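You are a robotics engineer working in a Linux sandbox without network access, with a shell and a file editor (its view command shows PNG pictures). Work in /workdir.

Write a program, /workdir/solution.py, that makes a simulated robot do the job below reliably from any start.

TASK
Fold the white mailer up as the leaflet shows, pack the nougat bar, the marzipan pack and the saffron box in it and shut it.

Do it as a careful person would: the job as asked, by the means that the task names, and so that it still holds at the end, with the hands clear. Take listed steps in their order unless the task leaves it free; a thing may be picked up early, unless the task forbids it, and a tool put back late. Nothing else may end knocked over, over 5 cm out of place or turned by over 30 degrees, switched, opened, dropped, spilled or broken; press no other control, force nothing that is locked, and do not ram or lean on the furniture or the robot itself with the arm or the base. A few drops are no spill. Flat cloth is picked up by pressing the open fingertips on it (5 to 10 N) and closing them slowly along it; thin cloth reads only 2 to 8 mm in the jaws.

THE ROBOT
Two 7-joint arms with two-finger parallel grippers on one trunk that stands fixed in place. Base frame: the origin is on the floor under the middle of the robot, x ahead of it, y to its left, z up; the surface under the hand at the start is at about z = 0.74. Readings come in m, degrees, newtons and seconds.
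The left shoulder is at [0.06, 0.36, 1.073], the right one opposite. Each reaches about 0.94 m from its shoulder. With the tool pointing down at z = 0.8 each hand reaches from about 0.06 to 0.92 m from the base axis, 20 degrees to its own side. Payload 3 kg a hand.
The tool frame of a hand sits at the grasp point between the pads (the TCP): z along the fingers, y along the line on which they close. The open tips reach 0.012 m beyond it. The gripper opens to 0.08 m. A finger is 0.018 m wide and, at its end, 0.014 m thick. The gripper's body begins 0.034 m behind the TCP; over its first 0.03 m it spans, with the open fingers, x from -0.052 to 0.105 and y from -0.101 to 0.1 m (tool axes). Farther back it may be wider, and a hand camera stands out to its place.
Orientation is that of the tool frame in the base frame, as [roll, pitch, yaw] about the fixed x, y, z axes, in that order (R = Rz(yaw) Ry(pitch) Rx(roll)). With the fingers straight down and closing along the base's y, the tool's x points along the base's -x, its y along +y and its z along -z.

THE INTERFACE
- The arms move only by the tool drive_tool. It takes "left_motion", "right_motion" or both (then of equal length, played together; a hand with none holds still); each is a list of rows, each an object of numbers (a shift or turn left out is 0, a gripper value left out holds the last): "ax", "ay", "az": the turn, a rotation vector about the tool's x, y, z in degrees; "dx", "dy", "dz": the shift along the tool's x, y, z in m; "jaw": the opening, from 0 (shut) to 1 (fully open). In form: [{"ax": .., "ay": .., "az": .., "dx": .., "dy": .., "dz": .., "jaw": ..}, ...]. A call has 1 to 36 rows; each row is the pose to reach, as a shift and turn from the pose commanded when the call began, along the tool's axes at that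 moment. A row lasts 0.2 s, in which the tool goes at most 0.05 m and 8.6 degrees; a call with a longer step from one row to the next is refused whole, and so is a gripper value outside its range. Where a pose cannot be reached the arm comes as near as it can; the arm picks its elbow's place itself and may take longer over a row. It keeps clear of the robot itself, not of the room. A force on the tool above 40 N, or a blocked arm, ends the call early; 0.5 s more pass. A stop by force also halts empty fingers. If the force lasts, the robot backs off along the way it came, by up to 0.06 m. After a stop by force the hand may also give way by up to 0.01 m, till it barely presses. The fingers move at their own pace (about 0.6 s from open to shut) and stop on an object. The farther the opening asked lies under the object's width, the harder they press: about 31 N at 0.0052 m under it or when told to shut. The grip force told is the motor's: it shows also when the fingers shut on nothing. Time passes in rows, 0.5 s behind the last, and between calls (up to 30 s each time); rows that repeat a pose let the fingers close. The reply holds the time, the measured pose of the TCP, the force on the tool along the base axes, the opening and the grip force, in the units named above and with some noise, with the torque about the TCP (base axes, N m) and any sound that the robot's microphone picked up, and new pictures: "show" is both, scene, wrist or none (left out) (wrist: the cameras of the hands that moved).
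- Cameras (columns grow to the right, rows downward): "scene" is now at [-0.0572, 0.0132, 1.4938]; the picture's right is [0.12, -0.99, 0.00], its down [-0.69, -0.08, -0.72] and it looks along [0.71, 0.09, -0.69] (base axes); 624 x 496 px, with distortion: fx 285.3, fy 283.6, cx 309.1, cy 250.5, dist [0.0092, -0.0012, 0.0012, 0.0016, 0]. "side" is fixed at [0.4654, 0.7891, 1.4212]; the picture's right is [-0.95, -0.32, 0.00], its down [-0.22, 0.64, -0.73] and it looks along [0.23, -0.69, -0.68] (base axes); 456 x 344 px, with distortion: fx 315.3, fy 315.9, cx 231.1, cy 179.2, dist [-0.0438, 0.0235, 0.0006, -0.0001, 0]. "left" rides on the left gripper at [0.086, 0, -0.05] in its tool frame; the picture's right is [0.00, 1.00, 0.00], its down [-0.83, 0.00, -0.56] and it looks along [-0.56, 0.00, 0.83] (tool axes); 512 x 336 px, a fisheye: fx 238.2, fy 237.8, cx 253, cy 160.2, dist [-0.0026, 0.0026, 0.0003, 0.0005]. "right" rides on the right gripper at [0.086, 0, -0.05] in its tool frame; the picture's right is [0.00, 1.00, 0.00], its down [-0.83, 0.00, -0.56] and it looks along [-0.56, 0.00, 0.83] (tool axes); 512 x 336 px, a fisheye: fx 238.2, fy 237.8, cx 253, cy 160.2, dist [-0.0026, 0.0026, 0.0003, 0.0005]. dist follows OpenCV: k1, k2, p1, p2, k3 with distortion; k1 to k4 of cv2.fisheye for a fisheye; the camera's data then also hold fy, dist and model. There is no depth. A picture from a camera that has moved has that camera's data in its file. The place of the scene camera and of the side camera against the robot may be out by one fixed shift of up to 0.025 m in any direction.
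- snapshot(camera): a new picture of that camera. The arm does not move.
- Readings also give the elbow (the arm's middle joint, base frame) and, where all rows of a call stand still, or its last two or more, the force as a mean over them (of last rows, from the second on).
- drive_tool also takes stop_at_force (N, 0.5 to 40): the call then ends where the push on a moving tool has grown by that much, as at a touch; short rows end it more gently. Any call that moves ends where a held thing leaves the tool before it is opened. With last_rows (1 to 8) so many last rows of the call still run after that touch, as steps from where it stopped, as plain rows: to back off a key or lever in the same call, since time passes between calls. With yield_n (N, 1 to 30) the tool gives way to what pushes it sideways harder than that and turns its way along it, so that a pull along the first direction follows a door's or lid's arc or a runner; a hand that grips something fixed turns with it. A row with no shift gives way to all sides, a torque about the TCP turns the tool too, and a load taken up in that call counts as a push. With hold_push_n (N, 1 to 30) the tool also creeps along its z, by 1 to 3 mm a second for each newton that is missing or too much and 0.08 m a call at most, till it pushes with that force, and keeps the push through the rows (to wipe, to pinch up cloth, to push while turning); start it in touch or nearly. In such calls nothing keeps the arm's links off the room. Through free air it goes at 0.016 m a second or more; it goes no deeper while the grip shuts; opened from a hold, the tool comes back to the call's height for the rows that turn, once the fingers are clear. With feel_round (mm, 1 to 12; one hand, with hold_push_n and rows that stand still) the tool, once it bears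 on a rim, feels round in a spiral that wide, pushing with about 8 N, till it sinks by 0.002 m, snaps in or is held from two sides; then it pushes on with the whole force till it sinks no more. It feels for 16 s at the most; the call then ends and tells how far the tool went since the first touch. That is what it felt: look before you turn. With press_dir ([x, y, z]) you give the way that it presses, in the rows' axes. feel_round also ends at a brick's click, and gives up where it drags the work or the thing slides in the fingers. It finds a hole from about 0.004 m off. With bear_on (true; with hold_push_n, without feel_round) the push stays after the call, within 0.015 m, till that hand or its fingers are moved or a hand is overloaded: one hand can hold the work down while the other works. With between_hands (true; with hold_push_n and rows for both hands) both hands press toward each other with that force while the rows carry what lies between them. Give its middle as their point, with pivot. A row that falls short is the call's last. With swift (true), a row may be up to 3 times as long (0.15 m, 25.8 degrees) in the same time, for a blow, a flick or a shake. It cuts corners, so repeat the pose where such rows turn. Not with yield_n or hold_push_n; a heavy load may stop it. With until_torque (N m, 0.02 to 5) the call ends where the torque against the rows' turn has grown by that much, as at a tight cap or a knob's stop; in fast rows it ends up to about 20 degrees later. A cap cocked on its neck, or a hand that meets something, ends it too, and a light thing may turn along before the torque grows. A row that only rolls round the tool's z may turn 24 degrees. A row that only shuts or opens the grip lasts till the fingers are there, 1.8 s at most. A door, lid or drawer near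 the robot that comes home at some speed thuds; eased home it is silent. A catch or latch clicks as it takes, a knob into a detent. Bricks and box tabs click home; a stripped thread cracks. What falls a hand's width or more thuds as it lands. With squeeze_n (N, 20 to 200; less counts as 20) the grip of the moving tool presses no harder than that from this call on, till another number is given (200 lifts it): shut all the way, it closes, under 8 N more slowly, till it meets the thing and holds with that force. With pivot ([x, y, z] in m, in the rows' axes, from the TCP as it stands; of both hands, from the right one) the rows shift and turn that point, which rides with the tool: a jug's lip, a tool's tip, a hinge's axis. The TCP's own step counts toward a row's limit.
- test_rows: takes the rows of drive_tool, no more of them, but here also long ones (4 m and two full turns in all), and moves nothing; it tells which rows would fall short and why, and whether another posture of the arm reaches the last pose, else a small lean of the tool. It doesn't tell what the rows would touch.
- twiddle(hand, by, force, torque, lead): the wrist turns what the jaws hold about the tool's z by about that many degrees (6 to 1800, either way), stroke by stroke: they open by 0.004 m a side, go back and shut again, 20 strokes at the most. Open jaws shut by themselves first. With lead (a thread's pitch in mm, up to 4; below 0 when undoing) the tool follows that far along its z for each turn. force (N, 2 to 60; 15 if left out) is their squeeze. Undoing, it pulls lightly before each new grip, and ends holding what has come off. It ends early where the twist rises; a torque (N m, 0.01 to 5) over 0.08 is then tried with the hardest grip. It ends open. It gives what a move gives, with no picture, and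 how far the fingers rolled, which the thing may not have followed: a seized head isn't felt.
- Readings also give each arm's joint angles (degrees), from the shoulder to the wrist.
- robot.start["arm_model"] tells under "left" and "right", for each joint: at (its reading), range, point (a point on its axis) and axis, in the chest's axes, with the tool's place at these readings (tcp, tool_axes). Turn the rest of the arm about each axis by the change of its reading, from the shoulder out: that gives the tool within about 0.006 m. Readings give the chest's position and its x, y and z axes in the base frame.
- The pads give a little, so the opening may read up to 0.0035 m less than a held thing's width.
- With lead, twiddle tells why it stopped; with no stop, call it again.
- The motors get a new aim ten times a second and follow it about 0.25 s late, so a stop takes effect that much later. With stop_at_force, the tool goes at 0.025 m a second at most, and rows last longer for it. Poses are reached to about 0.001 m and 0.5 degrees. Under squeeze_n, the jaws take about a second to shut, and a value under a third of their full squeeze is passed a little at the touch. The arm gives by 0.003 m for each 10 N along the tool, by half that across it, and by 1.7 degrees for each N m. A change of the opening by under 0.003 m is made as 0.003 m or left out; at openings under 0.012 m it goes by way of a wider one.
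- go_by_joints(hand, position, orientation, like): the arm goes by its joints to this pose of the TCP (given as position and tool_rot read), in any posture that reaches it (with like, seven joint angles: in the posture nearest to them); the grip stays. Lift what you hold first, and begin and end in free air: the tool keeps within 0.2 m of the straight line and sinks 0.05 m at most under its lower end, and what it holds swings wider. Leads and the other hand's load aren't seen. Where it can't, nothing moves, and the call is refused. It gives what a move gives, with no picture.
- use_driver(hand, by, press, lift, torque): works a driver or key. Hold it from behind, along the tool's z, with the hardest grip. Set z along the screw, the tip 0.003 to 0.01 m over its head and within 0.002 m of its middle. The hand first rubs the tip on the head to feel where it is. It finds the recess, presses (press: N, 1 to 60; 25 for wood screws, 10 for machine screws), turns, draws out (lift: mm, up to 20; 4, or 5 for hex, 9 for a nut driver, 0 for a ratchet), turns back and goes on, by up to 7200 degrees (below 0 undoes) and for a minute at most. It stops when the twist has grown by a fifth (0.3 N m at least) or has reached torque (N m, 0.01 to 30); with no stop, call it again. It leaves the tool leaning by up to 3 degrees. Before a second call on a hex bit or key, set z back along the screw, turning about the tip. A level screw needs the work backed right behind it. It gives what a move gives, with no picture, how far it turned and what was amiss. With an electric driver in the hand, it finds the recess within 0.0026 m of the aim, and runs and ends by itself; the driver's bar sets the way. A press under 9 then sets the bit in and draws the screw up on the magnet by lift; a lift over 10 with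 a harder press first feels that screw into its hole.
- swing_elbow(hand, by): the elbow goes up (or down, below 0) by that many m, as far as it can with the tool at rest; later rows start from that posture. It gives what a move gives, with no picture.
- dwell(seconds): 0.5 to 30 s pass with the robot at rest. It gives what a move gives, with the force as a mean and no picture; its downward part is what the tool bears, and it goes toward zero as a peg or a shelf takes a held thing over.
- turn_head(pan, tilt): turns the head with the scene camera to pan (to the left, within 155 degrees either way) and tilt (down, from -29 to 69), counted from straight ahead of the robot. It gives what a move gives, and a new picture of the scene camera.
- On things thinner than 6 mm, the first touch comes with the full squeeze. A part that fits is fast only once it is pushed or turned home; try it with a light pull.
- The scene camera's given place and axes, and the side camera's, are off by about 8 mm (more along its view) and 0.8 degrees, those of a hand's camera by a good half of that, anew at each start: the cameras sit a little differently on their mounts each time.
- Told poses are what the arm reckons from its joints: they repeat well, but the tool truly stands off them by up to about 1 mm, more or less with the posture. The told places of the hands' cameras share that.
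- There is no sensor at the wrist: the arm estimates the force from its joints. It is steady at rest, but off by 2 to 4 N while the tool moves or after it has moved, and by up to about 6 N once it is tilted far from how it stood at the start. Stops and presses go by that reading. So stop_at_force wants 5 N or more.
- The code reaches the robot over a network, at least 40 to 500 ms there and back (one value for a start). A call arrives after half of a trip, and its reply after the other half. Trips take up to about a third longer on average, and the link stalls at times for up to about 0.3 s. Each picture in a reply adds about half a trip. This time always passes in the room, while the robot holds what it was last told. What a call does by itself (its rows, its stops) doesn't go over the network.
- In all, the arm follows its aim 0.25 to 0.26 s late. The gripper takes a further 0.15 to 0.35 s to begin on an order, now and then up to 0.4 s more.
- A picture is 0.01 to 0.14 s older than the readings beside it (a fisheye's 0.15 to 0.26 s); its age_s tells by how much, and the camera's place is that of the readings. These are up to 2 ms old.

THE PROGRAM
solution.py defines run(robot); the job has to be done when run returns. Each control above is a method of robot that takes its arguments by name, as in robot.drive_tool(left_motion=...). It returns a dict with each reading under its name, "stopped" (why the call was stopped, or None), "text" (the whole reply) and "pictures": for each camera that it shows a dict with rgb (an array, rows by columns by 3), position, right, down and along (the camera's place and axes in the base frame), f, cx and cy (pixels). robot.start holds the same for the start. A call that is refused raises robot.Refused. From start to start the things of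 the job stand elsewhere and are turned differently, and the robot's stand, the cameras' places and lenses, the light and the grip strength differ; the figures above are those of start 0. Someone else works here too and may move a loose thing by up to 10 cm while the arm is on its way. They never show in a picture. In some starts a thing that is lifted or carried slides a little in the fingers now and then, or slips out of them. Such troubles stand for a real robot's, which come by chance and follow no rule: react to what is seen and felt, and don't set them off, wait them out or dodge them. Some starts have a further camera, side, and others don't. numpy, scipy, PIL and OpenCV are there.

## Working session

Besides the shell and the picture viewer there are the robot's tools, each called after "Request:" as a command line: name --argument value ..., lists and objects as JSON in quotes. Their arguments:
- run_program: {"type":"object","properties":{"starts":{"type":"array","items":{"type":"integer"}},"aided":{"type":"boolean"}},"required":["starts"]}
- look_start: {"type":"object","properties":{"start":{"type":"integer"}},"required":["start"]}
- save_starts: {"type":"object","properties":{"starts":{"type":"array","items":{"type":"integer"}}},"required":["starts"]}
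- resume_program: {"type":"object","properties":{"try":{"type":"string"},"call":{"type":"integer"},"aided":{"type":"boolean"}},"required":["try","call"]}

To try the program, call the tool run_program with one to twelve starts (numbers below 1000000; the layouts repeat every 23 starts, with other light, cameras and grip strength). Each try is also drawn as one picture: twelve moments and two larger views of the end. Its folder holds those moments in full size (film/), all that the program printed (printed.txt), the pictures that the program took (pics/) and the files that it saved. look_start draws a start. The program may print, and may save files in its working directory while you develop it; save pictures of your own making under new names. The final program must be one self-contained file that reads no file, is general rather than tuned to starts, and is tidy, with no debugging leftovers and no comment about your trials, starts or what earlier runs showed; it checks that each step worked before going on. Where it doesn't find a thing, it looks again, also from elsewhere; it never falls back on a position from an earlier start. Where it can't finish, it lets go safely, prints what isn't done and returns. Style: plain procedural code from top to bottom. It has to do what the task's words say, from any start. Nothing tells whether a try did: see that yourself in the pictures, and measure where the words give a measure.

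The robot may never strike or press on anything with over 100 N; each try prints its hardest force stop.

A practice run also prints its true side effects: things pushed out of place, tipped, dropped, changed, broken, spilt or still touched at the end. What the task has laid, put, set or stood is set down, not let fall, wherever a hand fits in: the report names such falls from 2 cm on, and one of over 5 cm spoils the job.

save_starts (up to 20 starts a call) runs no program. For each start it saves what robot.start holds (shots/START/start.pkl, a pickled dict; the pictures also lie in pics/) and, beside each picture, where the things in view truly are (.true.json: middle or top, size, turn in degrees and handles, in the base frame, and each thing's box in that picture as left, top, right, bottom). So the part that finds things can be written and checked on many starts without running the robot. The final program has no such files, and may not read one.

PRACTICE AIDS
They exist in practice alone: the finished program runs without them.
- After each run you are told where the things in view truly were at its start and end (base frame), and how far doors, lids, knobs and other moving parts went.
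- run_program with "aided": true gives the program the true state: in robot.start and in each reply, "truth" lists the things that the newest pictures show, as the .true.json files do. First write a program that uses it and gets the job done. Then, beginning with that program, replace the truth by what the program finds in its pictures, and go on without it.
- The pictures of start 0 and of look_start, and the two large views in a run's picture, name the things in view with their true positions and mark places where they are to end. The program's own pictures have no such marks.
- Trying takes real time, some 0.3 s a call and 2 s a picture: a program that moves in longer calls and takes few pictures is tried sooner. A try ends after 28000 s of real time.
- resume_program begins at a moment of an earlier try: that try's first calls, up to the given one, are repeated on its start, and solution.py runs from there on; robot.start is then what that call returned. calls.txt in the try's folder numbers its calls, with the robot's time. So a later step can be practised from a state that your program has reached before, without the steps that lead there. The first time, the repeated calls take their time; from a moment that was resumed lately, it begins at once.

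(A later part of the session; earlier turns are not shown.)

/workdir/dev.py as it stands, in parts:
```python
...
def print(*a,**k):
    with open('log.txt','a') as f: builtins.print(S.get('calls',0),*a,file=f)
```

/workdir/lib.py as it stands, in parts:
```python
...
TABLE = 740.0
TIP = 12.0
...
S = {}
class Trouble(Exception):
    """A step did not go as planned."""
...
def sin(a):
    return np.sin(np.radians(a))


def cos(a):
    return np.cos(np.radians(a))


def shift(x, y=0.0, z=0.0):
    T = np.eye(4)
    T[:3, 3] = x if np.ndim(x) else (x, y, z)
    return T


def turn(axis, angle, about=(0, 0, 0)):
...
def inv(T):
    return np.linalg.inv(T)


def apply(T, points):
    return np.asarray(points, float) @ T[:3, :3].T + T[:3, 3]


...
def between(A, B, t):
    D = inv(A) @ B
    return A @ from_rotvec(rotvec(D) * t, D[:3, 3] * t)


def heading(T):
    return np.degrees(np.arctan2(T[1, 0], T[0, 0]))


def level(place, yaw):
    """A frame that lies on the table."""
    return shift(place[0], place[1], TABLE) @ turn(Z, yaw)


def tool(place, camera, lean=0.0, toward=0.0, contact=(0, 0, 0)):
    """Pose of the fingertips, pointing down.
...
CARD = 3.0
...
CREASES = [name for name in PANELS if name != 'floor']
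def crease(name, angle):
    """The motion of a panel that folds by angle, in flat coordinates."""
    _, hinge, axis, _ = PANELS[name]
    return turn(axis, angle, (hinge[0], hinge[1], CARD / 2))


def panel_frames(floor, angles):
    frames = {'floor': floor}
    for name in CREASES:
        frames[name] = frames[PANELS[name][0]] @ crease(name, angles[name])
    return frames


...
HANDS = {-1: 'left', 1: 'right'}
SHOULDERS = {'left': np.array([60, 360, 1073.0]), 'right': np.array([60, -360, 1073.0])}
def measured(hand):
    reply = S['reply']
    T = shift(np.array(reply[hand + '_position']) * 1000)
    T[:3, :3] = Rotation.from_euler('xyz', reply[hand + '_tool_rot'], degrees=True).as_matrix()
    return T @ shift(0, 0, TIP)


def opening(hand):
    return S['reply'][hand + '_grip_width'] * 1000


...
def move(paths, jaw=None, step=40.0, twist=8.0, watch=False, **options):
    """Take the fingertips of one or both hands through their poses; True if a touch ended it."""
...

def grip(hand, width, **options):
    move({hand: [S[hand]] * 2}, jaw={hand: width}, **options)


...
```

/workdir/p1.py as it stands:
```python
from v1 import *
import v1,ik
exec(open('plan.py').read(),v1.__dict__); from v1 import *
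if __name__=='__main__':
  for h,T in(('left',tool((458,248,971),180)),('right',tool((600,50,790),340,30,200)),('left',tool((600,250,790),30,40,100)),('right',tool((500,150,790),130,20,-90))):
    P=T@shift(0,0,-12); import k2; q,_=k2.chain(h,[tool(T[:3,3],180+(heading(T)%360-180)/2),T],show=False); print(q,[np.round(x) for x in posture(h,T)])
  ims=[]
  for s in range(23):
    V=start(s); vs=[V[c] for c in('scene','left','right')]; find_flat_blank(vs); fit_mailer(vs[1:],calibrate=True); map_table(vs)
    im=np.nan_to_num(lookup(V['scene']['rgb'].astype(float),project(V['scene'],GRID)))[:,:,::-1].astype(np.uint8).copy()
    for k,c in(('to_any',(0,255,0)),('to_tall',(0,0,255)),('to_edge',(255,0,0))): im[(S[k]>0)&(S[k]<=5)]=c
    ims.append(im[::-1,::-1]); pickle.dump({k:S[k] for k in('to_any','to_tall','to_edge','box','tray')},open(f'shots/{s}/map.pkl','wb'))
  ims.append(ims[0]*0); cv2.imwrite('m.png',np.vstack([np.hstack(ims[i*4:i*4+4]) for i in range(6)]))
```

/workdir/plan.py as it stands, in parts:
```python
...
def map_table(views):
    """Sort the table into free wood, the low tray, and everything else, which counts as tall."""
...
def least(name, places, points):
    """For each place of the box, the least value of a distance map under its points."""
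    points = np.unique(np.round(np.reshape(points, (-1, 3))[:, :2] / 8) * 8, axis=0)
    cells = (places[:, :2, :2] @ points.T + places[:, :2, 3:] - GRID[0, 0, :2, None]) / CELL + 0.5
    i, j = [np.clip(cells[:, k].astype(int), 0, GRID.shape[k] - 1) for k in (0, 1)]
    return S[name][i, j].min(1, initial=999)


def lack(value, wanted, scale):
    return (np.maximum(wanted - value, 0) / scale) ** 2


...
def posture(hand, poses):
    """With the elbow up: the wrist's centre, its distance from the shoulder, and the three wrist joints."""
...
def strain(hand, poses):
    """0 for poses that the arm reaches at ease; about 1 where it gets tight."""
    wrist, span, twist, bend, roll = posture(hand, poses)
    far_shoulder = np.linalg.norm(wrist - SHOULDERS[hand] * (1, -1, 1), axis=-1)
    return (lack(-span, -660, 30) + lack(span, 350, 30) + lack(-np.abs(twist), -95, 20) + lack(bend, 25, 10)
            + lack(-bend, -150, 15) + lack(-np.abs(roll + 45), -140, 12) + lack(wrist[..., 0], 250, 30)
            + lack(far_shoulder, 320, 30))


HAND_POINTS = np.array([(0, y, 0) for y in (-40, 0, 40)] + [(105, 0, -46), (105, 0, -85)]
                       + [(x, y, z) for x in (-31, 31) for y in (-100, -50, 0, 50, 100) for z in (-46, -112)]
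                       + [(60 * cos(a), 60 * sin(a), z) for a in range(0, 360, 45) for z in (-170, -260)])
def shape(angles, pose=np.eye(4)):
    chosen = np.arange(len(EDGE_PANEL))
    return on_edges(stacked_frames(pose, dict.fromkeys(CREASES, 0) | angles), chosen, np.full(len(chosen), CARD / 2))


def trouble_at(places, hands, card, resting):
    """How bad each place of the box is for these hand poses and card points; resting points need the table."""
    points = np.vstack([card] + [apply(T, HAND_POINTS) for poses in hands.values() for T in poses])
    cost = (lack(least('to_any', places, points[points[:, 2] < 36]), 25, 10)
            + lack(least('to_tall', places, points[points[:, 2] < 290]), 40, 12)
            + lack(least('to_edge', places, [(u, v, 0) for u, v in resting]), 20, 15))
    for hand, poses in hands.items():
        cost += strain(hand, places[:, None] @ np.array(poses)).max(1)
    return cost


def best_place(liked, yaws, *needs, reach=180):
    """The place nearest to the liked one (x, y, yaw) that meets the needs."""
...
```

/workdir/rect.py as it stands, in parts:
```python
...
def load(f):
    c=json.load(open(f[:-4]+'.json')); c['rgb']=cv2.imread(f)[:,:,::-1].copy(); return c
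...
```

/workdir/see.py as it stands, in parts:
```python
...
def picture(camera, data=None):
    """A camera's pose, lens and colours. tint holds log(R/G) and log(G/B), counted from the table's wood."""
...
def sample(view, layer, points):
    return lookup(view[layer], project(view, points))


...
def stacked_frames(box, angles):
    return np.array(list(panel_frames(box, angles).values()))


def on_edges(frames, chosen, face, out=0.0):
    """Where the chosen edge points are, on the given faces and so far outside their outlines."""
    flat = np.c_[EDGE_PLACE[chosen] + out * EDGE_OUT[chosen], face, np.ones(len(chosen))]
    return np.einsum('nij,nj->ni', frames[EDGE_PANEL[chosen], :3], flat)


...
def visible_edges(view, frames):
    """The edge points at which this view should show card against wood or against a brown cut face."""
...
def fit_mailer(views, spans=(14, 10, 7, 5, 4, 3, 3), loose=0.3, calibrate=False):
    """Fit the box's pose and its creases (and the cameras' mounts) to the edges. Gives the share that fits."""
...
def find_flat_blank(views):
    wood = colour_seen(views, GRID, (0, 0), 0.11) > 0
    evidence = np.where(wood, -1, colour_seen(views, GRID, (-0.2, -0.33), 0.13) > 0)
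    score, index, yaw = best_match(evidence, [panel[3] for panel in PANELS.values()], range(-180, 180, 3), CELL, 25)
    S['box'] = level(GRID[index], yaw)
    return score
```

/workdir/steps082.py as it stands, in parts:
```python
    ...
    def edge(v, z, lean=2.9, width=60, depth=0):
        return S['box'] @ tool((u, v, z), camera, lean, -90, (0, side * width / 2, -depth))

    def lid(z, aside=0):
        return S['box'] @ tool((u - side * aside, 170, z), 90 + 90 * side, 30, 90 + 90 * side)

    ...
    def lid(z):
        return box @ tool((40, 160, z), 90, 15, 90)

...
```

```bash
cd /workdir
python3 - <<'E'
s=open('/workdir/lib.py').read()
a=s.index("def grip(hand, width")
s=s[:a]+'''def work(paths, **options):
    """Like move, with the poses in the box's frame."""
    return move({hand: list(S['box'] @ np.reshape(path, (-1, 4, 4))) for hand, path in paths.items()}, **options)


def local(hand):
    """The pose that the hand was sent to, in the box's frame."""
    return inv(S['box']) @ S[hand]


def grip(hand, width, **options):
    move({hand: [S[hand]] * 2}, jaw={hand: width}, **options)


def holds_card(hand):
    return 1.2 < opening(hand) < 6


def back_off(hand, distance):
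    move({hand: S[hand] @ shift(0, 0, -distance)})


def swing(goals, height=None, **options):
    """Move through free air, each wrist turning the way round that its range allows; at that height, if given."""
    paths = {}
    for hand, goal in goals.items():
        start, end = [T if height is None else shift(0, 0, max(TABLE + height - T[2, 3], 0)) @ T for T in (S[hand], goal)]
        limit = -80 if hand == 'left' else 80
        angle = (heading(end) - limit) % 360 - (heading(start) - limit) % 360
        turned = turn(Z, angle, start[:3, 3]) @ start
        between_poses = [(t, between(turned, end, t)) for t in (1 / 3, 2 / 3, 1)]
        paths[hand] = [start] + [turn(Z, angle * (t - 1), T[:3, 3]) @ T for t, T in between_poses] + [goal]
    move(paths, **options)
    S.update({hand: measured(hand) for hand in goals})


def travel(hand, goal):
    """Go through free air by the joints, ending with the elbow up."""
    tcp = goal @ shift(0, 0, -TIP)
    S['reply'] = S['robot'].go_by_joints(
        hand=hand, position=(tcp[:3, 3] / 1000).tolist(), like=[0, 15, 0, 120, 0, 55, 0],
        orientation=Rotation.from_matrix(tcp[:3, :3]).as_euler('xyz', degrees=True).tolist())
    S[hand] = measured(hand)


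def park(hand):
    side = 1 if hand == 'right' else -1
    swing({hand: tool((520, -side * max(400 - side * S['box'][1, 3], 330), TABLE + 280), 180)}, 220)


def bear_on(hand, force):
    """Press straight down from just above, and keep pressing until the hand next moves."""
    move({hand: [S[hand]] * 12}, hold_push_n=force, bear_on=True, press_dir=(-S[hand][2, :3]).tolist())
    S[hand] = measured(hand)


def lift_off(hand, height):
    move({hand: shift(0, 0, height) @ S[hand]})
    S[hand] = measured(hand)


def legs(a, b, step):
    a, b = np.array(a, float), np.array(b, float)
    count = int(np.abs(b - a).max() // step) + 1
    return [a + (b - a) * (i + 1) / count for i in range(count)]


def route(stages, step):
    """Values that lead from each stage to the next in small steps."""
    return [values for a, b in zip(stages, stages[1:]) for values in legs(a, b, step)]
'''
open('/workdir/lib.py','w').write(s)

s=open('/workdir/see.py').read()
s+='''

def contrast(view, frames, gap, changes=np.eye(4)[None]):
    """For each change of place, how much more like card it looks just inside the edges than just outside."""
    chosen, face = visible_edges(view, frames)
    keep = slice(None, None, 1 + len(changes) * len(chosen) // 600000)
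    inside, outside = [sample(view, 'card', (on_edges(frames, chosen[keep], face[keep], out) @ changes[:, :3, :3].swapaxes(1, 2)
                                             + changes[:, None, :3, 3])) for out in (-gap, gap)]
    return np.nan_to_num(inside - outside - 0.15).sum(1) * keep.step


def search_place(views, reach, turns):
    """Move the model to the best place within reach."""
    steps = np.linspace(-reach, reach, 25 if reach > 50 else 13)
    changes = S['box'] @ np.array([shift(u, v) @ turn(Z, yaw) for u in steps for v in steps
                                   for yaw in range(-turns, turns + 1, 3)]) @ inv(S['box'])
    frames = stacked_frames(S['box'], S['angles'])
    scores = sum(contrast(view, frames, steps[1] - steps[0], changes) for view in views)
    offsets = np.linalg.norm(changes[:, :3] @ S['box'][:, 3] - S['box'][:3, 3], axis=1)
    S['box'] = changes[np.argmax(scores * (1 - 0.2 * offsets / reach))] @ S['box']


def search_crease(views, name, low, high):
    angles = np.arange(low, high + 1, 3)
    scores = [sum(contrast(view, stacked_frames(S['box'], S['angles'] | {name: angle}), 4)[0] for view in views)
              for angle in angles]
    S['angles'][name] = float(angles[np.argmax(scores)])


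def look(*hands, ranges=None):
    """Update the model from the hands' cameras; ranges gives the creases whose angles are in doubt."""
    views = [picture(hand) for hand in hands]
    box, angles = S['box'], S['angles']
    for reach, turns in ((24, 6), (120, 30)):
        S['box'], S['angles'] = box, dict(angles)
        search_place(views, reach, turns)
        for name, (low, high) in (ranges or {}).items():
            search_crease(views, name, low, high)
        if fit_mailer(views) > 0.5:
            S['box'] = level(S['box'][:2, 3], heading(S['box']))
            return True
    S['box'], S['angles'] = box, angles
    return False
'''
open('/workdir/see.py','w').write(s)
E
cat > steps.py <<'E'

# ---------------------------------------------------------------- surveying

def survey():
    """Find the flat blank from three sides with each hand, which also calibrates their cameras, and map the table."""
    for aside in (0, 90, -90):
        views = []
        for x, y, camera, lean in ((500, 0, 180, 0), (600, 40, 100, 15), (650, -20, 15, 0)):
            swing({'left': tool((x, aside + 360 + y, TABLE + 290), camera, lean, camera),
                   'right': tool((x, aside - 100 - y, TABLE + 290), -camera, lean, -camera)}, jaw={'left': 0, 'right': 0})
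            views += [picture('left'), picture('right')]
        if find_flat_blank(views) > 1.1 and fit_mailer(views, calibrate=True) > 0.8:
            S['box'], S['angles'] = level(S['box'][:2, 3], heading(S['box'])), dict.fromkeys(CREASES, 0.0)
            map_table(views + [picture(hand, S['robot'].start['pictures'][hand]) for hand in HANDS.values()])
            return
        S['mounts'] = {}
    raise Trouble('the flat mailer was not found')


def locate(hand, ranges=None):
    """Look at the box from where the hand is; failing that, from above it."""
    if look(hand, ranges=ranges):
        return
    start = S[hand]
    for u, v in ((0, 0), (60, -60), (-60, -60)):
        swing({hand: tool(apply(S['box'], (u, v, 260)) + 70 * start[:3, 0] * (1, 1, 0), heading(start))}, 260)
        if look(hand, ranges=ranges):
            return swing({hand: start}, 260)
    raise Trouble('the mailer is not where it should be')


def slide(hand, goal, card, resting=((0, 0),)):
    """Slide the box by the hand that holds it, round what stands in the way."""
    hold, start = local(hand), S['box']
    angle = (heading(goal) - heading(start) + 120) % 360 - 120
    count = int(max(abs(angle) / 15, np.linalg.norm(goal[:2, 3] - start[:2, 3]) / 60)) + 1
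    way = []
    for t in np.arange(1, count) / count:
        yaw = heading(start) + t * angle
        way.append(best_place((*(start[:2, 3] * (1 - t) + goal[:2, 3] * t), yaw), [yaw], {hand: [hold]}, card, resting, reach=96))
    move({hand: [shift(0, 0, 2) @ place @ hold for place in [start] + way + [goal]] + [goal @ hold]}, step=25, twist=6)
    S['box'] = goal


# ---------------------------------------------------------------- the front wall

def pinch(u, skew=0, camera=0, v=-98.5):
    """A hand that pinches the front wall from its free edge, in flat coordinates."""
    return shift(u, v, CARD / 2) @ turn(Z, skew) @ tool((0, 0, 0), camera, 90, -90)


def front_hold(grasp, angle=90, roll=0, lift=0):
    """The hand on the raised front wall; the box may be rolled onto a side crease."""
    return shift(0, 0, lift) @ turn(Y, roll, (np.sign(roll) * 98.2, 0, 0)) @ crease('front', angle) @ grasp


def at_edge(u, v, z, lean=2.9, width=60, depth=0):
    """The pad of the outer finger is at the blank's front edge."""
    return tool((u, v, z), 0, lean, -90, (0, width / 2, -depth))


def on_lid(u, z, azimuth):
    return tool((u, 170, z), azimuth, 18, azimuth)


def plan_scoop():
    """How far to push the blank back first, where to take its edge, and from which side to hold its lid."""
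    options = []
    for push in (0, 30, 60, 90, 120):
        for u in (-70, -40, 40, 70):
            for azimuth in (90, 115, 140):
                hands = {'left': [on_lid(np.clip(u, -40, 40), 3, azimuth)],
                         'right': [at_edge(u, -150, 0), at_edge(u, -135, 9.5, 30, 80), at_edge(u, -51, 138, 38, 0, 20),
                                   front_hold(pinch(u), 55)]}
                cost = trouble_at((S['box'] @ shift(0, push))[None], hands, shape({}) if push else np.zeros((1, 3)),
                                  [(u, -135), (u, 170)])[0]
                options.append((cost + (push > 0) + push / 100 + (abs(u) + azimuth) / 300, push, u, azimuth))
    return min(options)[1:]


def push_blank(distance):
    """Push the flat blank toward its lid, with the finger's pad beside the notch."""
    work({'right': [at_edge(17, -131, 60), at_edge(17, -131, 8)]})
    work({'right': at_edge(17, -131, 1.3)}, step=4)
    work({'right': at_edge(17, distance - 123.5, 1.3)}, step=6)
    work({'right': at_edge(17, distance - 130, 1.3)}, step=4)
    work({'right': at_edge(17, distance - 133, 120)})
    S['box'] = S['box'] @ shift(0, distance)


def scoop(u, azimuth):
    """With the lid held down, lift the front edge by the pad, then go under it and pinch it."""
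    def arc(angle, push=7.5):
        radius = 180 - push - 2 * (angle / 37) ** 2
        return at_edge(u, 56.5 - radius * cos(angle), radius * sin(angle))

    middle = np.clip(u, -40, 40)
    work({'right': at_edge(u, -133, 10), 'left': on_lid(middle, 40, azimuth)})
    work({'right': [at_edge(u, -133, -0.3), at_edge(u, -121.5, -0.3)], 'left': on_lid(middle, 12, azimuth)}, step=3.5)
    bear_on('left', 16)
    work({'right': [at_edge(u, -121.5, -2.5), at_edge(u, -116, -2.5)]}, step=1.5)
    work({'right': [arc(angle) for angle in np.r_[np.arange(-0.3, 10, 0.7), np.arange(11, 39, 1.3)]]})
    work({'right': [arc(38, -12), at_edge(u, -150, 90)]})
    work({'right': at_edge(u, -135, 40, 30, 80)}, jaw={'right': 80})
    work({'right': at_edge(u, -135, 9.5, 30, 80)}, step=10)
    if not work({'right': at_edge(u, -106, 9.5, 30, 80)}, stop_at_force=6):
        work({'right': at_edge(u, -51, 138, 38, 0, 20)}, step=8)
        grip('right', 0, squeeze_n=40)
    lift_off('left', 110)
    return holds_card('right')


def take_blank():
    """End with the front wall upright in the right hand."""
    for _ in range(6):
        push, u, azimuth = plan_scoop()
        expected = S['box']
        swing({'left': expected @ on_lid(0, 170, azimuth), 'right': expected @ at_edge(u, -133, 130)}, jaw={'left': 0, 'right': 60})
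        if not look('right', 'left'):
            survey()
        elif np.linalg.norm(S['box'][:2, 3] - expected[:2, 3]) > 15:
            continue
        elif push:
            push_blank(push)
        elif scoop(u, azimuth):
            work({'right': front_hold(pinch(u), 55, lift=15)}, step=15)
            work({'right': [front_hold(pinch(u), angle, lift=-1) for angle in range(55, 91, 5)]}, step=5)
            S['angles'].update(front=90, back=9)
            return
        else:
            lift_off('right', 60)
    raise Trouble('the front wall could not be picked up')


def on_front(angle):
    """The tip of the outer finger bears on the front wall."""
    return tool(apply(crease('front', angle), (40, -111.5, 0)) - Z, 0, contact=(0, 17, 0))


def fold_front():
    """Fold the front wall far over, so that it springs back to upright, and pinch it near its right end."""
    grasp = inv(crease('front', 90)) @ local('right')
    swing({'left': S['box'] @ on_lid(20, 150, 90)}, 150)
    look('left', 'right')
    work({'right': [front_hold(grasp, angle) for angle in route([90, 125, 85], 5)], 'left': on_lid(20, 60, 90)})
    work({'left': on_lid(20, 12, 90)}, step=10)
    bear_on('left', 24)
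    grip('right', 34)
    for peak in (152, 156, 160, 164):
        work({'right': [shift(0, 0, 30) @ on_front(80)] + [on_front(angle) for angle in range(80, 131, 5)]}, step=8)
        work({'right': [on_front(angle) for angle in (140, 145, peak, peak, peak)]}, step=2)
        work({'right': [on_front(angle) for angle in range(peak - 10, 99, -10)] + [shift(0, 0, 35) @ on_front(90)]}, step=8)
        work({'right': tool((68, -85, 130), 0)})
        S['angles'].update(front=88, back=0.1)
        locate('right', {'front': (70, 105)})
        if S['angles']['front'] > 87.5:
            break
    work({'right': front_hold(CORNER[1], S['angles']['front']) @ shift(0, 0, -40)})
    work({'right': front_hold(CORNER[1], S['angles']['front'])}, step=10)
    grip('right', 0, squeeze_n=200)
    lift_off('left', 110)
    if not holds_card('right'):
        raise Trouble('the front wall was missed')


CORNER = {1: pinch(68, 15), -1: pinch(-62, -22, 180, -100)}


# ---------------------------------------------------------------- the back wall

def under_wing(out, z):
    return tool((-105 - 0.707 * out, 191.5 + 0.707 * out, z), -135, 30, 135, (0, 40, 0))


def left_wing_hold(pitch, back, lid):
    return (turn(X, pitch, (0, -56.5, 1.5)) @ crease('back', back) @ crease('lid', lid) @ shift(-105, 193, 1.5)
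            @ tool((0, 0, 0), -135, 90, 135))


BACK_FOLD = [(22, 18, 3), (0, 60, -10), (0, 105, -55), (0, 135, -88), (0, 70, -43)]


def first_place():
    hands = {'right': [front_hold(pinch(40), 125), on_front(150), front_hold(CORNER[1])],
             'left': [on_lid(20, 3, 90), under_wing(55, 11)] + [left_wing_hold(*stage) for stage in BACK_FOLD]}
    return best_place((570, 80, -20), range(-60, 41, 10), hands, shape({'front': 90}), [(0, -40), (40, 0), (20, 170)])


def fold_back():
    """Pinch the lid's left wing and fold the back wall over with it."""
    swing({'left': S['box'] @ under_wing(55, 110)}, jaw={'left': 80})
    S['angles']['back'] = 5
    look('left', 'right')
    work({'left': under_wing(55, 25), 'right': front_hold(CORNER[1], 85, roll=10)})
    work({'left': [under_wing(55, 11), under_wing(22, 11)]}, step=6)
    work({'right': front_hold(CORNER[1], 85, lift=-1)}, twist=4)
    work({'left': left_wing_hold(*BACK_FOLD[0])}, step=10, twist=4)
    grip('left', 0, squeeze_n=40)
    if not holds_card('left'):
        raise Trouble('the wing was missed')
    work({'left': [left_wing_hold(*stage) for stage in route(BACK_FOLD, 5)]}, step=15, twist=5)
    grip('left', 30)
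    back_off('left', 130)
    work({'right': front_hold(CORNER[1], lift=-1)})
    S['angles'].update(front=90, back=52, lid=-38)
    look('left', 'right', ranges={'back': (20, 70)})


# ---------------------------------------------------------------- the left side

def left_pad(out, v, z, camera, lean=0):
    """The inner face of the open outer finger; camera is 0 outward and 90 toward the front."""
    return tool((-out, v, z), 180 + camera, lean, 180, (0, 40, 0))


def left_tips(out, v, z, camera=0, lean=20):
    return tool((-out, v, z), 180 + camera, lean, 180 + camera)


LEFT_BACK_EAR = [left_pad(*point) for point in (
    (175, 108, 29, 45, 18), (136, 104, 29, 45, 18), (134, 68, 30, 45, 15), (124, 42, 32, 55, 8), (108, 28, 32, 75, 3),
    (92, 26, 32, 90), (70, 33, 32, 90))]
LEFT_FRONT_EAR = [left_tips(out, v, 34) for out, v in ((130, -112), (135, -80), (133, -45), (112, -28), (88, -22), (68, -26))]
OPEN_BACK = {'front': 90, 'back': 52, 'lid': -38}


def rolled(angle):
    return shift(120 * (angle / 60) ** 2) @ turn(Y, -angle, (-98.2, 0, 0))


def second_place():
    hands = {'right': [rolled(angle) @ front_hold(CORNER[1]) for angle in (0, 30, 60)],
             'left': LEFT_BACK_EAR[::2] + LEFT_FRONT_EAR[::2]}
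    card = np.vstack([shape(OPEN_BACK), shape(OPEN_BACK | {('outer', -1): 30}, rolled(30))])
    return best_place((530, 110, -65), range(-105, -34, 10), hands, card, [(-110, -30), (-110, 30), (20, 0)])


def fold_left_ears():
    swing({'left': S['box'] @ left_pad(185, 108, 150, 45, 18)}, 150, jaw={'left': 80})
    look('left', 'right')
    work({'left': left_pad(175, 108, 45, 45, 18)})
    work({'left': LEFT_BACK_EAR}, step=8, twist=6)
    work({'left': [left_pad(120, 20, 32, 90), left_pad(125, 10, 90, 90)]}, step=12)
    grip('left', 0)
    work({'left': [left_tips(140, -60, 110, 50, 10), left_tips(130, -112, 90)]})
    work({'left': LEFT_FRONT_EAR}, step=8)
    work({'left': [left_tips(70, -18, 34), left_tips(70, -15, 90)]}, step=10)
    work({'left': left_tips(170, 0, 170)})
    S['angles'].update({('front ear', -1): 78, ('back ear', -1): 62})
    look('left', ranges={('front ear', -1): (0, 96), ('back ear', -1): (0, 96)})
    park('left')


def prebend_left():
    """Roll the box onto its left wall, which then stays far enough up for a finger to go under it."""
    work({'right': [rolled(angle) @ front_hold(CORNER[1]) for angle in route([0, 60, 0], 5)] + [front_hold(CORNER[1], lift=-1)]})
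    S['angles']['outer', -1] = 15


FLAP_GRASP = shift(45, 268, 1.5) @ tool((0, 0, 0), 170, 90, 80)
FLAP_FOLD = [(89, -14, 3), (89, -50, 10), (89, -105, 58), (89, -112, 108), (89, -55, 55)]


def flap_hold(back, lid, flap=0, grasp=FLAP_GRASP):
    return crease('back', back) @ crease('lid', lid) @ crease('flap', flap) @ grasp


def under_flap(out, below, angles):
    place = apply(panel_frames(np.eye(4), dict.fromkeys(CREASES, 0) | angles)['flap'], (45 + 0.17 * out, 268 + out, 0))
    return tool(place - below * Z, 170, 30, 80, (0, 40, 0))


def under_side(side, angle, lean=20, extra=0):
    return tool((side * (98.2 + 138 * cos(angle) + extra), -5, 1.5 + 138 * sin(angle)), 270, lean, 90 - 90 * side,
                (0, side * 14, -18))


def astride_side(side, z, lean=0, out=95):
    return tool((side * out, -5, z), 270, lean, 90 - 90 * side)


def third_place():
    hands = {'right': [front_hold(CORNER[1]), under_side(-1, 17, extra=25), under_side(-1, 55), astride_side(-1, 25)],
             'left': [under_flap(65, 20, OPEN_BACK), flap_hold(72, -27)] + [flap_hold(*stage) for stage in FLAP_FOLD]}
    return best_place((565, 30, -15), range(-35, 46, 10), hands, shape(OPEN_BACK), [(-95, 0), (60, 0)])


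def take_flap():
    """Pinch the flap, so that the lid steers the back wall."""
    swing({'left': S['box'] @ under_flap(65, -90, OPEN_BACK)}, 220, jaw={'left': 80})
    look('left', 'right', ranges={'lid': (-55, -20)})
    work({'left': [under_flap(65, 20, S['angles']), under_flap(3, 20, S['angles'])]}, step=15)
    work({'left': flap_hold(72, -27)}, step=10, twist=4)
    grip('left', 0, squeeze_n=200)
    if not holds_card('left'):
        raise Trouble('the flap was missed')
    S['angles'].update(back=72, lid=-27)


def raise_side(hand, side, start):
    work({hand: [under_side(side, angle) for angle in np.linspace(start, 55, 6)]
          + [under_side(side, angle, 15) for angle in np.linspace(60, 90, 6)]}, step=10)


def roll_in(hand, side):
    """Sweep the inner wall over the ears with the inner finger, and squeeze and press it until its tabs click."""
    def over(out, z, lean=15):
        return tool((side * out, -5, z), 270, lean, 90 - 90 * side, (0, side * 32, 0))

    work({hand: over(107, 118)}, jaw={hand: 50})
    work({hand: [over(95 + 50 * cos(angle), 71 + 50 * sin(angle)) for angle in range(105, 181, 15)]}, step=10)
    work({hand: [over(54, 50, 8), over(56, 29, 0)]}, step=8)
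    work({hand: astride_side(side, 29, out=92)}, jaw={hand: 30}, step=2, squeeze_n=200)
    for _ in range(5):
        work({hand: [astride_side(side, 29)] * 3}, jaw={hand: 8.5})
        if opening(hand) > 11:
            work({hand: [astride_side(side, 30, 7), astride_side(side, 29)]}, twist=2)
        if opening(hand) < 11:
            work({hand: astride_side(side, 15)}, step=1.5)
            if 'click' in S['reply']['text']:
                S['angles'].update({(name, side): 90 for name in ('front ear', 'back ear', 'outer', 'top', 'inner')})
                work({hand: astride_side(side, 28)}, jaw={hand: 25})
                work({hand: astride_side(side, 24)}, step=1.5)
                return grip(hand, 0)
        work({hand: astride_side(side, 29)}, jaw={hand: 24})
    raise Trouble('the tabs of the %s wall did not click in' % HANDS[side])


def close_left_side():
    grip('right', 30)
    back_off('right', 50)
    swing({'right': S['box'] @ shift(0, 0, 80) @ under_side(-1, 17, extra=25)}, jaw={'right': 0})
    look('right', ranges={('outer', -1): (0, 35)})
    work({'right': [under_side(-1, 17, extra=25), under_side(-1, 17)]}, step=10)
    raise_side('right', -1, 17)
    work({'left': [flap_hold(*stage) for stage in legs((72, -27), (92, -12), 3)]}, step=10)
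    roll_in('right', -1)


def fold_flap():
    grasp = inv(flap_hold(*FLAP_FOLD[0], np.eye(4))) @ local('left')
    work({'left': [flap_hold(*stage, grasp) for stage in route(FLAP_FOLD, 5)]}, step=15, twist=5)
    grip('left', 30)
    back_off('left', 70)
    S['angles'].update(front=88, back=89, lid=-55, flap=52)
    look('left', ranges={'lid': (-80, -20)})
    park('left')


# ---------------------------------------------------------------- the right side

def right_tips(u, v, z=42, lean=10, forward=0):
    return shift(u, v, z) @ turn(X, forward) @ tool((0, 0, 0), 270, lean, 0)


RIGHT_BACK_EAR = [right_tips(*point) for point in (
    (195, 76, 44, 20, 12), (137, 74, 44, 20, 12), (136, 45, 42, 15, 8), (124, 26, 42, 10, 3), (102, 16), (80, 18), (68, 32), (68, 43))]
RIGHT_FRONT_EAR = [right_tips(*point) for point in (
    (135, -95), (140, -60), (134, -40), (122, -25), (102, -16), (80, -18), (68, -32), (68, -43))]


def fourth_place():
    hands = {'right': [astride_side(-1, 24), front_hold(CORNER[-1]), front_hold(CORNER[-1], roll=-10)],
             'left': RIGHT_BACK_EAR[::3] + RIGHT_FRONT_EAR[::3] + [under_side(1, 21, extra=25), under_side(1, 55)]}
    return best_place((580, 150, 95), range(65, 136, 10), hands, shape(S['angles']), [(-98, 0), (95, 0)])


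def close_right_side():
    grip('right', 30)
    back_off('right', 100)
    locate('right', {'lid': (-80, -20)})
    work({'right': [shift(0, 0, 30) @ front_hold(CORNER[-1], 88) @ shift(0, 0, -50), front_hold(CORNER[-1], 88) @ shift(0, 0, -40)]})
    work({'right': front_hold(CORNER[-1], 88)}, step=10)
    grip('right', 0)
    if not holds_card('right'):
        raise Trouble('the front wall was missed')
    travel('left', S['box'] @ right_tips(200, 0, 200, 20))
    grip('left', 0)
    look('left')
    work({'left': [right_tips(200, 76, 130, 20, 12), RIGHT_BACK_EAR[0]]})
    work({'left': RIGHT_BACK_EAR}, step=8)
    work({'left': [right_tips(68, 15), right_tips(68, 0, 85), right_tips(135, -95, 85)]}, step=15)
    work({'left': RIGHT_FRONT_EAR}, step=8)
    work({'left': [right_tips(68, -15), right_tips(68, -10, 100), right_tips(170, -10, 150)]}, step=15)
    S['angles'].update({('front ear', 1): 75, ('back ear', 1): 75})
    look('left', ranges={('front ear', 1): (0, 96), ('back ear', 1): (0, 96)})
    work({'left': shift(0, 0, 80) @ under_side(1, 21, extra=25)})
    work({'right': front_hold(CORNER[-1], 88, roll=-10)}, twist=3)
    work({'left': [under_side(1, 21, extra=25), under_side(1, 21)]}, step=10)
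    work({'right': front_hold(CORNER[-1], 88, lift=-1)}, twist=3)
    raise_side('left', 1, 21)
    roll_in('left', 1)
    grip('right', 30)
    back_off('right', 60)
    move({'right': shift(0, -150, 60) @ S['right']})
    park('right')
E
cat > close.py <<'E'


# ---------------------------------------------------------------- shutting

def wing_hold(side, lid, wing):
    return (crease('back', 89) @ crease('lid', lid) @ crease(('wing', side), wing)
            @ shift(114 * side, 180, 1.5) @ tool((0, 0, 0), 38 * side - 90, 90, 90 - 52 * side))


def astride_wing(side, lid, out, behind=0, skew=25, up=77):
    """One finger lies behind the lid, the other holds the wing square to it."""
    T = turn(X, -0.45 * (lid + 10)) @ turn(Y, side * skew) @ tool((0, 0, 0), side * 40 - 90, 90, 90 - side * 50)
    ahead = np.sign(T[2, 1])
    front, rear = [apply(T, [(x, ahead * k * (20 + y), -z) for x in (-9, 9) for y in (0, 14) for z in (0, 18)])
                   for k in (1, -1)]
    place = (side * (88.5 + out - (side * front[:, 0]).min()), 123.5 + up - front[:, 1].mean(), -behind - rear[:, 2].max())
    return crease('back', 89) @ crease('lid', lid) @ shift(np.array(place)) @ T


def last_place():
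    hands = {hand: [wing_hold(side, -34, 0) @ shift(0, 0, -70), wing_hold(side, 50, 0), wing_hold(side, -25, 105),
                    astride_wing(side, -8, 80, 6, 0), astride_wing(side, 50, 0)] for side, hand in HANDS.items()}
    hands['left'].append(astride_side(1, 24))
    return best_place((570, 100, -90), range(-110, -69, 10), hands, shape(S['angles']), [(-80, -25), (80, -25), (0, 40)])
E
cat > p2.py <<'E'
from p1 import *
import v1
for f in('steps.py','close.py'): exec(open(f).read(),v1.__dict__)
from v1 import *
old=v1.best_place; LOG=[]
def bp(liked,yaws,*needs,**k):
    T=old(liked,yaws,*needs,**k); LOG.append((T,needs,liked)); return T
v1.best_place=bp
def why(T,hands,card,resting):
    P=T[None]; pts=np.vstack([card]+[apply(H,HAND_POINTS) for ps in hands.values() for H in ps]); o=[]
    for n,v,w in(('any',least('to_any',P,pts[pts[:,2]<36])[0],20),('tall',least('to_tall',P,pts[pts[:,2]<290])[0],32),('edge',least('to_edge',P,[(u,v,0) for u,v in resting])[0],12)):
        if v<w: o.append('%s%.0f'%(n,v))
    for h,ps in hands.items():
        s=strain(h,T@np.array(ps)); k=s.argmax()
        if s[k]>0.6:
            w,sp,tw,be,ro=posture(h,T@ps[k]); o.append('%s%d:%.1f(sp%.0f tw%.0f be%.0f ro%.0f x%.0f f%.0f)'%(h[0],k,s[k],sp,tw,be,ro,w[0],np.linalg.norm(w-SHOULDERS[h]*(1,-1,1))))
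    return ' '.join(o)
HALF=dict.fromkeys(CREASES,0)|dict(front=88,back=89,lid=-55,flap=52)|{(n,-1):90 for n in('front ear','back ear','outer','top','inner')}
FULL=HALF|{(n,1):90 for n in('front ear','back ear','outer','top','inner')}
def plans():
    LOG.clear(); first_place(); second_place(); third_place(); S['angles']=HALF; fourth_place(); S['angles']=FULL; last_place(); return list(LOG)
if __name__=='__main__':
  S.update(pickle.load(open('shots/18/map.pkl','rb'))); t=time.time()
  for T,needs,liked in plans():
    print(liked,'nominal:',why(level(liked,liked[2]),*needs),'| chosen',T[:2,3],round(heading(T)),why(T,*needs))
  print(time.time()-t)
E
python3 p2.py
```

```text
(570, 80, -20) nominal: r0:2.2(sp704 tw-16 be93 ro-115 x583 f585) l5:3.3(sp341 tw-131 be46 ro-111 x386 f714) | chosen [510.  92.] -40 
(530, 110, -65) nominal: any10 l4:2.3(sp346 tw-102 be10 ro-130 x303 f590) | chosen [578. 134.] -85 
(565, 30, -15) nominal:  | chosen [565.  30.] -15 
(580, 150, 95) nominal: l6:9.0(sp445 tw-42 be31 ro-221 x494 f900) | chosen [688.  54.] 95 l6:2.7(sp533 tw-37 be35 ro-205 x587 f886)
(570, 100, -90) nominal: l1:6.4(sp416 tw-112 be56 ro-214 x470 f817) r1:10.8(sp470 tw136 be45 ro-216 x473 f655) | chosen [654.  76.] -90 l1:3.7(sp492 tw-110 be52 ro-206 x545 f835) r1:5.6(sp528 tw125 be43 ro-207 x545 f718)
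1.2107698917388916
```

```bash
cd /workdir && python3 - <<'E'
s=open('plan.py').read()
a=s.index("def trouble_at")
s=s[:a]+'''def trouble_at(places, hands, card, resting, proven=None):
    """How bad each place of the box is for these hand poses and card points; resting points need the table.

    Only the strain beyond that at a proven place counts.
    """
    points = np.vstack([card] + [apply(T, HAND_POINTS) for poses in hands.values() for T in poses])
    low, high = least('to_any', places, points[points[:, 2] < 34]), least('to_tall', places, points[points[:, 2] < 290])
    cost = (lack(low, 25, 15) + lack(low, 10, 3) + lack(high, 40, 20) + lack(high, 15, 4)
            + lack(least('to_edge', places, [(u, v, 0) for u, v in resting]), 20, 8))
    for hand, poses in hands.items():
        borne = 0 if proven is None else strain(hand, proven @ np.array(poses))
        cost += np.maximum(strain(hand, places[:, None] @ np.array(poses)) - borne, 0).max(1)
    return cost


def best_place(liked, yaws, *needs, reach=180):
    """The place nearest to the liked one (x, y, yaw) that meets the needs."""
    steps = np.arange(-reach, reach + 1, 12)
    changes = np.array([(x, y, yaw - liked[2]) for x in steps for y in steps for yaw in yaws])
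    places = np.array([level((0, 0), yaw) for yaw in yaws] * len(steps) ** 2)
    places[:, :2, 3] = changes[:, :2] + liked[:2]
    proven = level(liked, liked[2]) if len(yaws) > 1 else None
    cost = np.concatenate([trouble_at(part, *needs, proven) for part in np.array_split(places, len(yaws))])
    return places[np.argmin(cost + ((changes / (90, 120, 30)) ** 2).sum(1))]
'''
s=s.replace("lack(-span, -660, 30) + lack(span, 350, 30)","lack(-span, -670, 35) + lack(-span, -705, 5) + lack(span, 350, 30)")
s=s.replace("lack(-np.abs(roll + 45), -140, 12)","lack(-np.abs(roll + 45), -145, 20)")
open('plan.py','w').write(s)
s=open('steps.py').read()
s=s.replace("best_place((580, 150, 95), range(65, 136, 10)","best_place((580, 150, 100), range(70, 141, 10)")
open('steps.py','w').write(s)
E
cat > p3.py <<'E'
from p2 import *
import p2,os
def show(ss,cols=6):
  ims=[]
  for s in ss:
    S.update(pickle.load(open(f'shots/{s}/map.pkl','rb'))); sc=plan_scoop(); L=plans()
    print(s,sc,' | '.join('%.0f %.0f %.0f %s'%(*T[:2,3],heading(T),re.sub(r'[lr]\d:\S+ \S+ \S+ \S+ \S+ \S+','',why(T,*n)).strip()+(' c%.0f'%c if (c:=trouble_at(T[None],*n,level(l,l[2]))[0])>1 else '')) for T,n,l in L))
    row=[]
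    for T,n,l in [(S['box'],({},shape({}),[]),0)]+L:
        im=np.full(GRID.shape[:2]+(3,),200,np.uint8); im[S['to_edge']<0]=90; im[S['to_any']<0]=(0,160,0); im[S['to_tall']<0]=(0,0,160)
        for pts,c in [(n[1],(255,255,255))]+[(apply(H,HAND_POINTS),(255,0,0) if h=='left' else (0,140,255)) for h,ps in n[0].items() for H in ps]:
            i,j=np.clip(((apply(T,pts)-GRID[0,0])/CELL).round().astype(int)[:,:2],0,(199,329)).T; im[i,j]=c
        row.append(im[160:10:-1,300:60:-1])
    ims.append(np.hstack(row))
  cv2.imwrite('m.png',np.vstack(ims[:8]))
if __name__=='__main__': show([int(a) for a in sys.argv[1:]] or [14,8,10,3,21,22,12,15]+[0,1,2,4,5,6,7,9,11,13,16,17,18,19,20])
E
python3 p3.py
```

```text
14 (0, -40, 90) 510 140 -30 tall30 | 554 206 -55 tall30 | 517 126 5 tall25 c1 | 544 174 100  | 402 184 -110  c7
8 (0, -40, 90) 414 236 -50 any14 | 506 194 -95 any15 c1 | 541 114 5  | 580 234 100  | 510 184 -80 tall18 c3
10 (30, -70, 140) 570 80 -20  | 590 110 -75  | 625 66 -5  | 580 150 100  | 570 100 -90 
3 (0, 70, 90) 486 164 -30 any10 c3 | 578 194 -55  | 565 126 -15  | 604 174 100  | 534 208 -80 
21 (0, 40, 140) 570 80 -20  | 542 122 -65  | 553 54 -15  | 580 150 100  | 570 136 -90 tall25 c1
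22 (0, -40, 140) 558 92 -20 any10 c1 | 566 230 -55  | 577 90 -15  | 604 174 100  | 582 160 -90 any18 c1
12 (0, -70, 90) 450 200 -40  | 566 254 -55  | 565 102 -5  | 616 186 100  | 594 148 -90 
15 (0, -70, 90) 534 116 -30 any16 | 578 194 -55  | 577 90 -25 any16 tall29 | 592 162 100  | 510 220 -80 tall28 c1
0 (0, -40, 90) 570 80 -20 any18 | 578 206 -55  | 553 78 -15  | 592 150 100  | 534 52 -90 any14 c2
1 (0, -40, 140) 570 80 -20  | 542 122 -65  | 565 30 -15  | 580 150 100  | 594 40 -90 any15 tall20 c2
2 (0, 40, 140) 570 80 -20  | 530 110 -65  | 565 30 -15  | 580 150 100  | 594 76 -90 
4 (0, 70, 90) 570 80 -20  | 530 110 -65  | 565 30 -15  | 580 150 100  | 570 100 -90 
5 (0, -70, 90) 570 80 -20  | 530 110 -65  | 565 30 -15  | 580 150 100  | 606 40 -90 
6 (0, 40, 90) 570 80 -20  | 554 182 -65  | 565 66 -15  | 580 150 100  | 582 76 -90 
7 (0, 40, 90) 570 80 -20  | 554 170 -65  | 565 30 -15  | 580 150 100  | 582 88 -90 
9 (0, -40, 90) 570 80 -20  | 542 170 -75  | 565 30 -15  | 580 150 100  | 570 100 -90 
11 (30, 70, 115) 570 80 -20  | 530 110 -65  | 565 18 -15  | 580 150 100  | 618 4 -90 tall30
13 (0, -40, 90) 570 80 -20  | 530 110 -65  | 565 54 -15  | 580 150 100  | 570 100 -90 
16 (0, -40, 140) 570 80 -20  | 530 110 -65  | 565 30 -15  | 580 150 100  | 582 52 -90 tall20 c2
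17 (0, -40, 90) 570 80 -20  | 554 182 -55  | 577 42 -15  | 580 150 100  | 570 124 -90 tall30
18 (0, -70, 90) 570 80 -20  | 542 134 -65  | 565 30 -15  | 580 150 100  | 570 100 -90 
19 (0, 70, 90) 570 80 -20  | 530 110 -65  | 553 6 -15  | 580 150 100  | 570 4 -90 tall15 c3
20 (0, -70, 90) 570 80 -20  | 530 110 -65  | 565 30 -15  | 580 150 100  | 534 184 -80  c1
```

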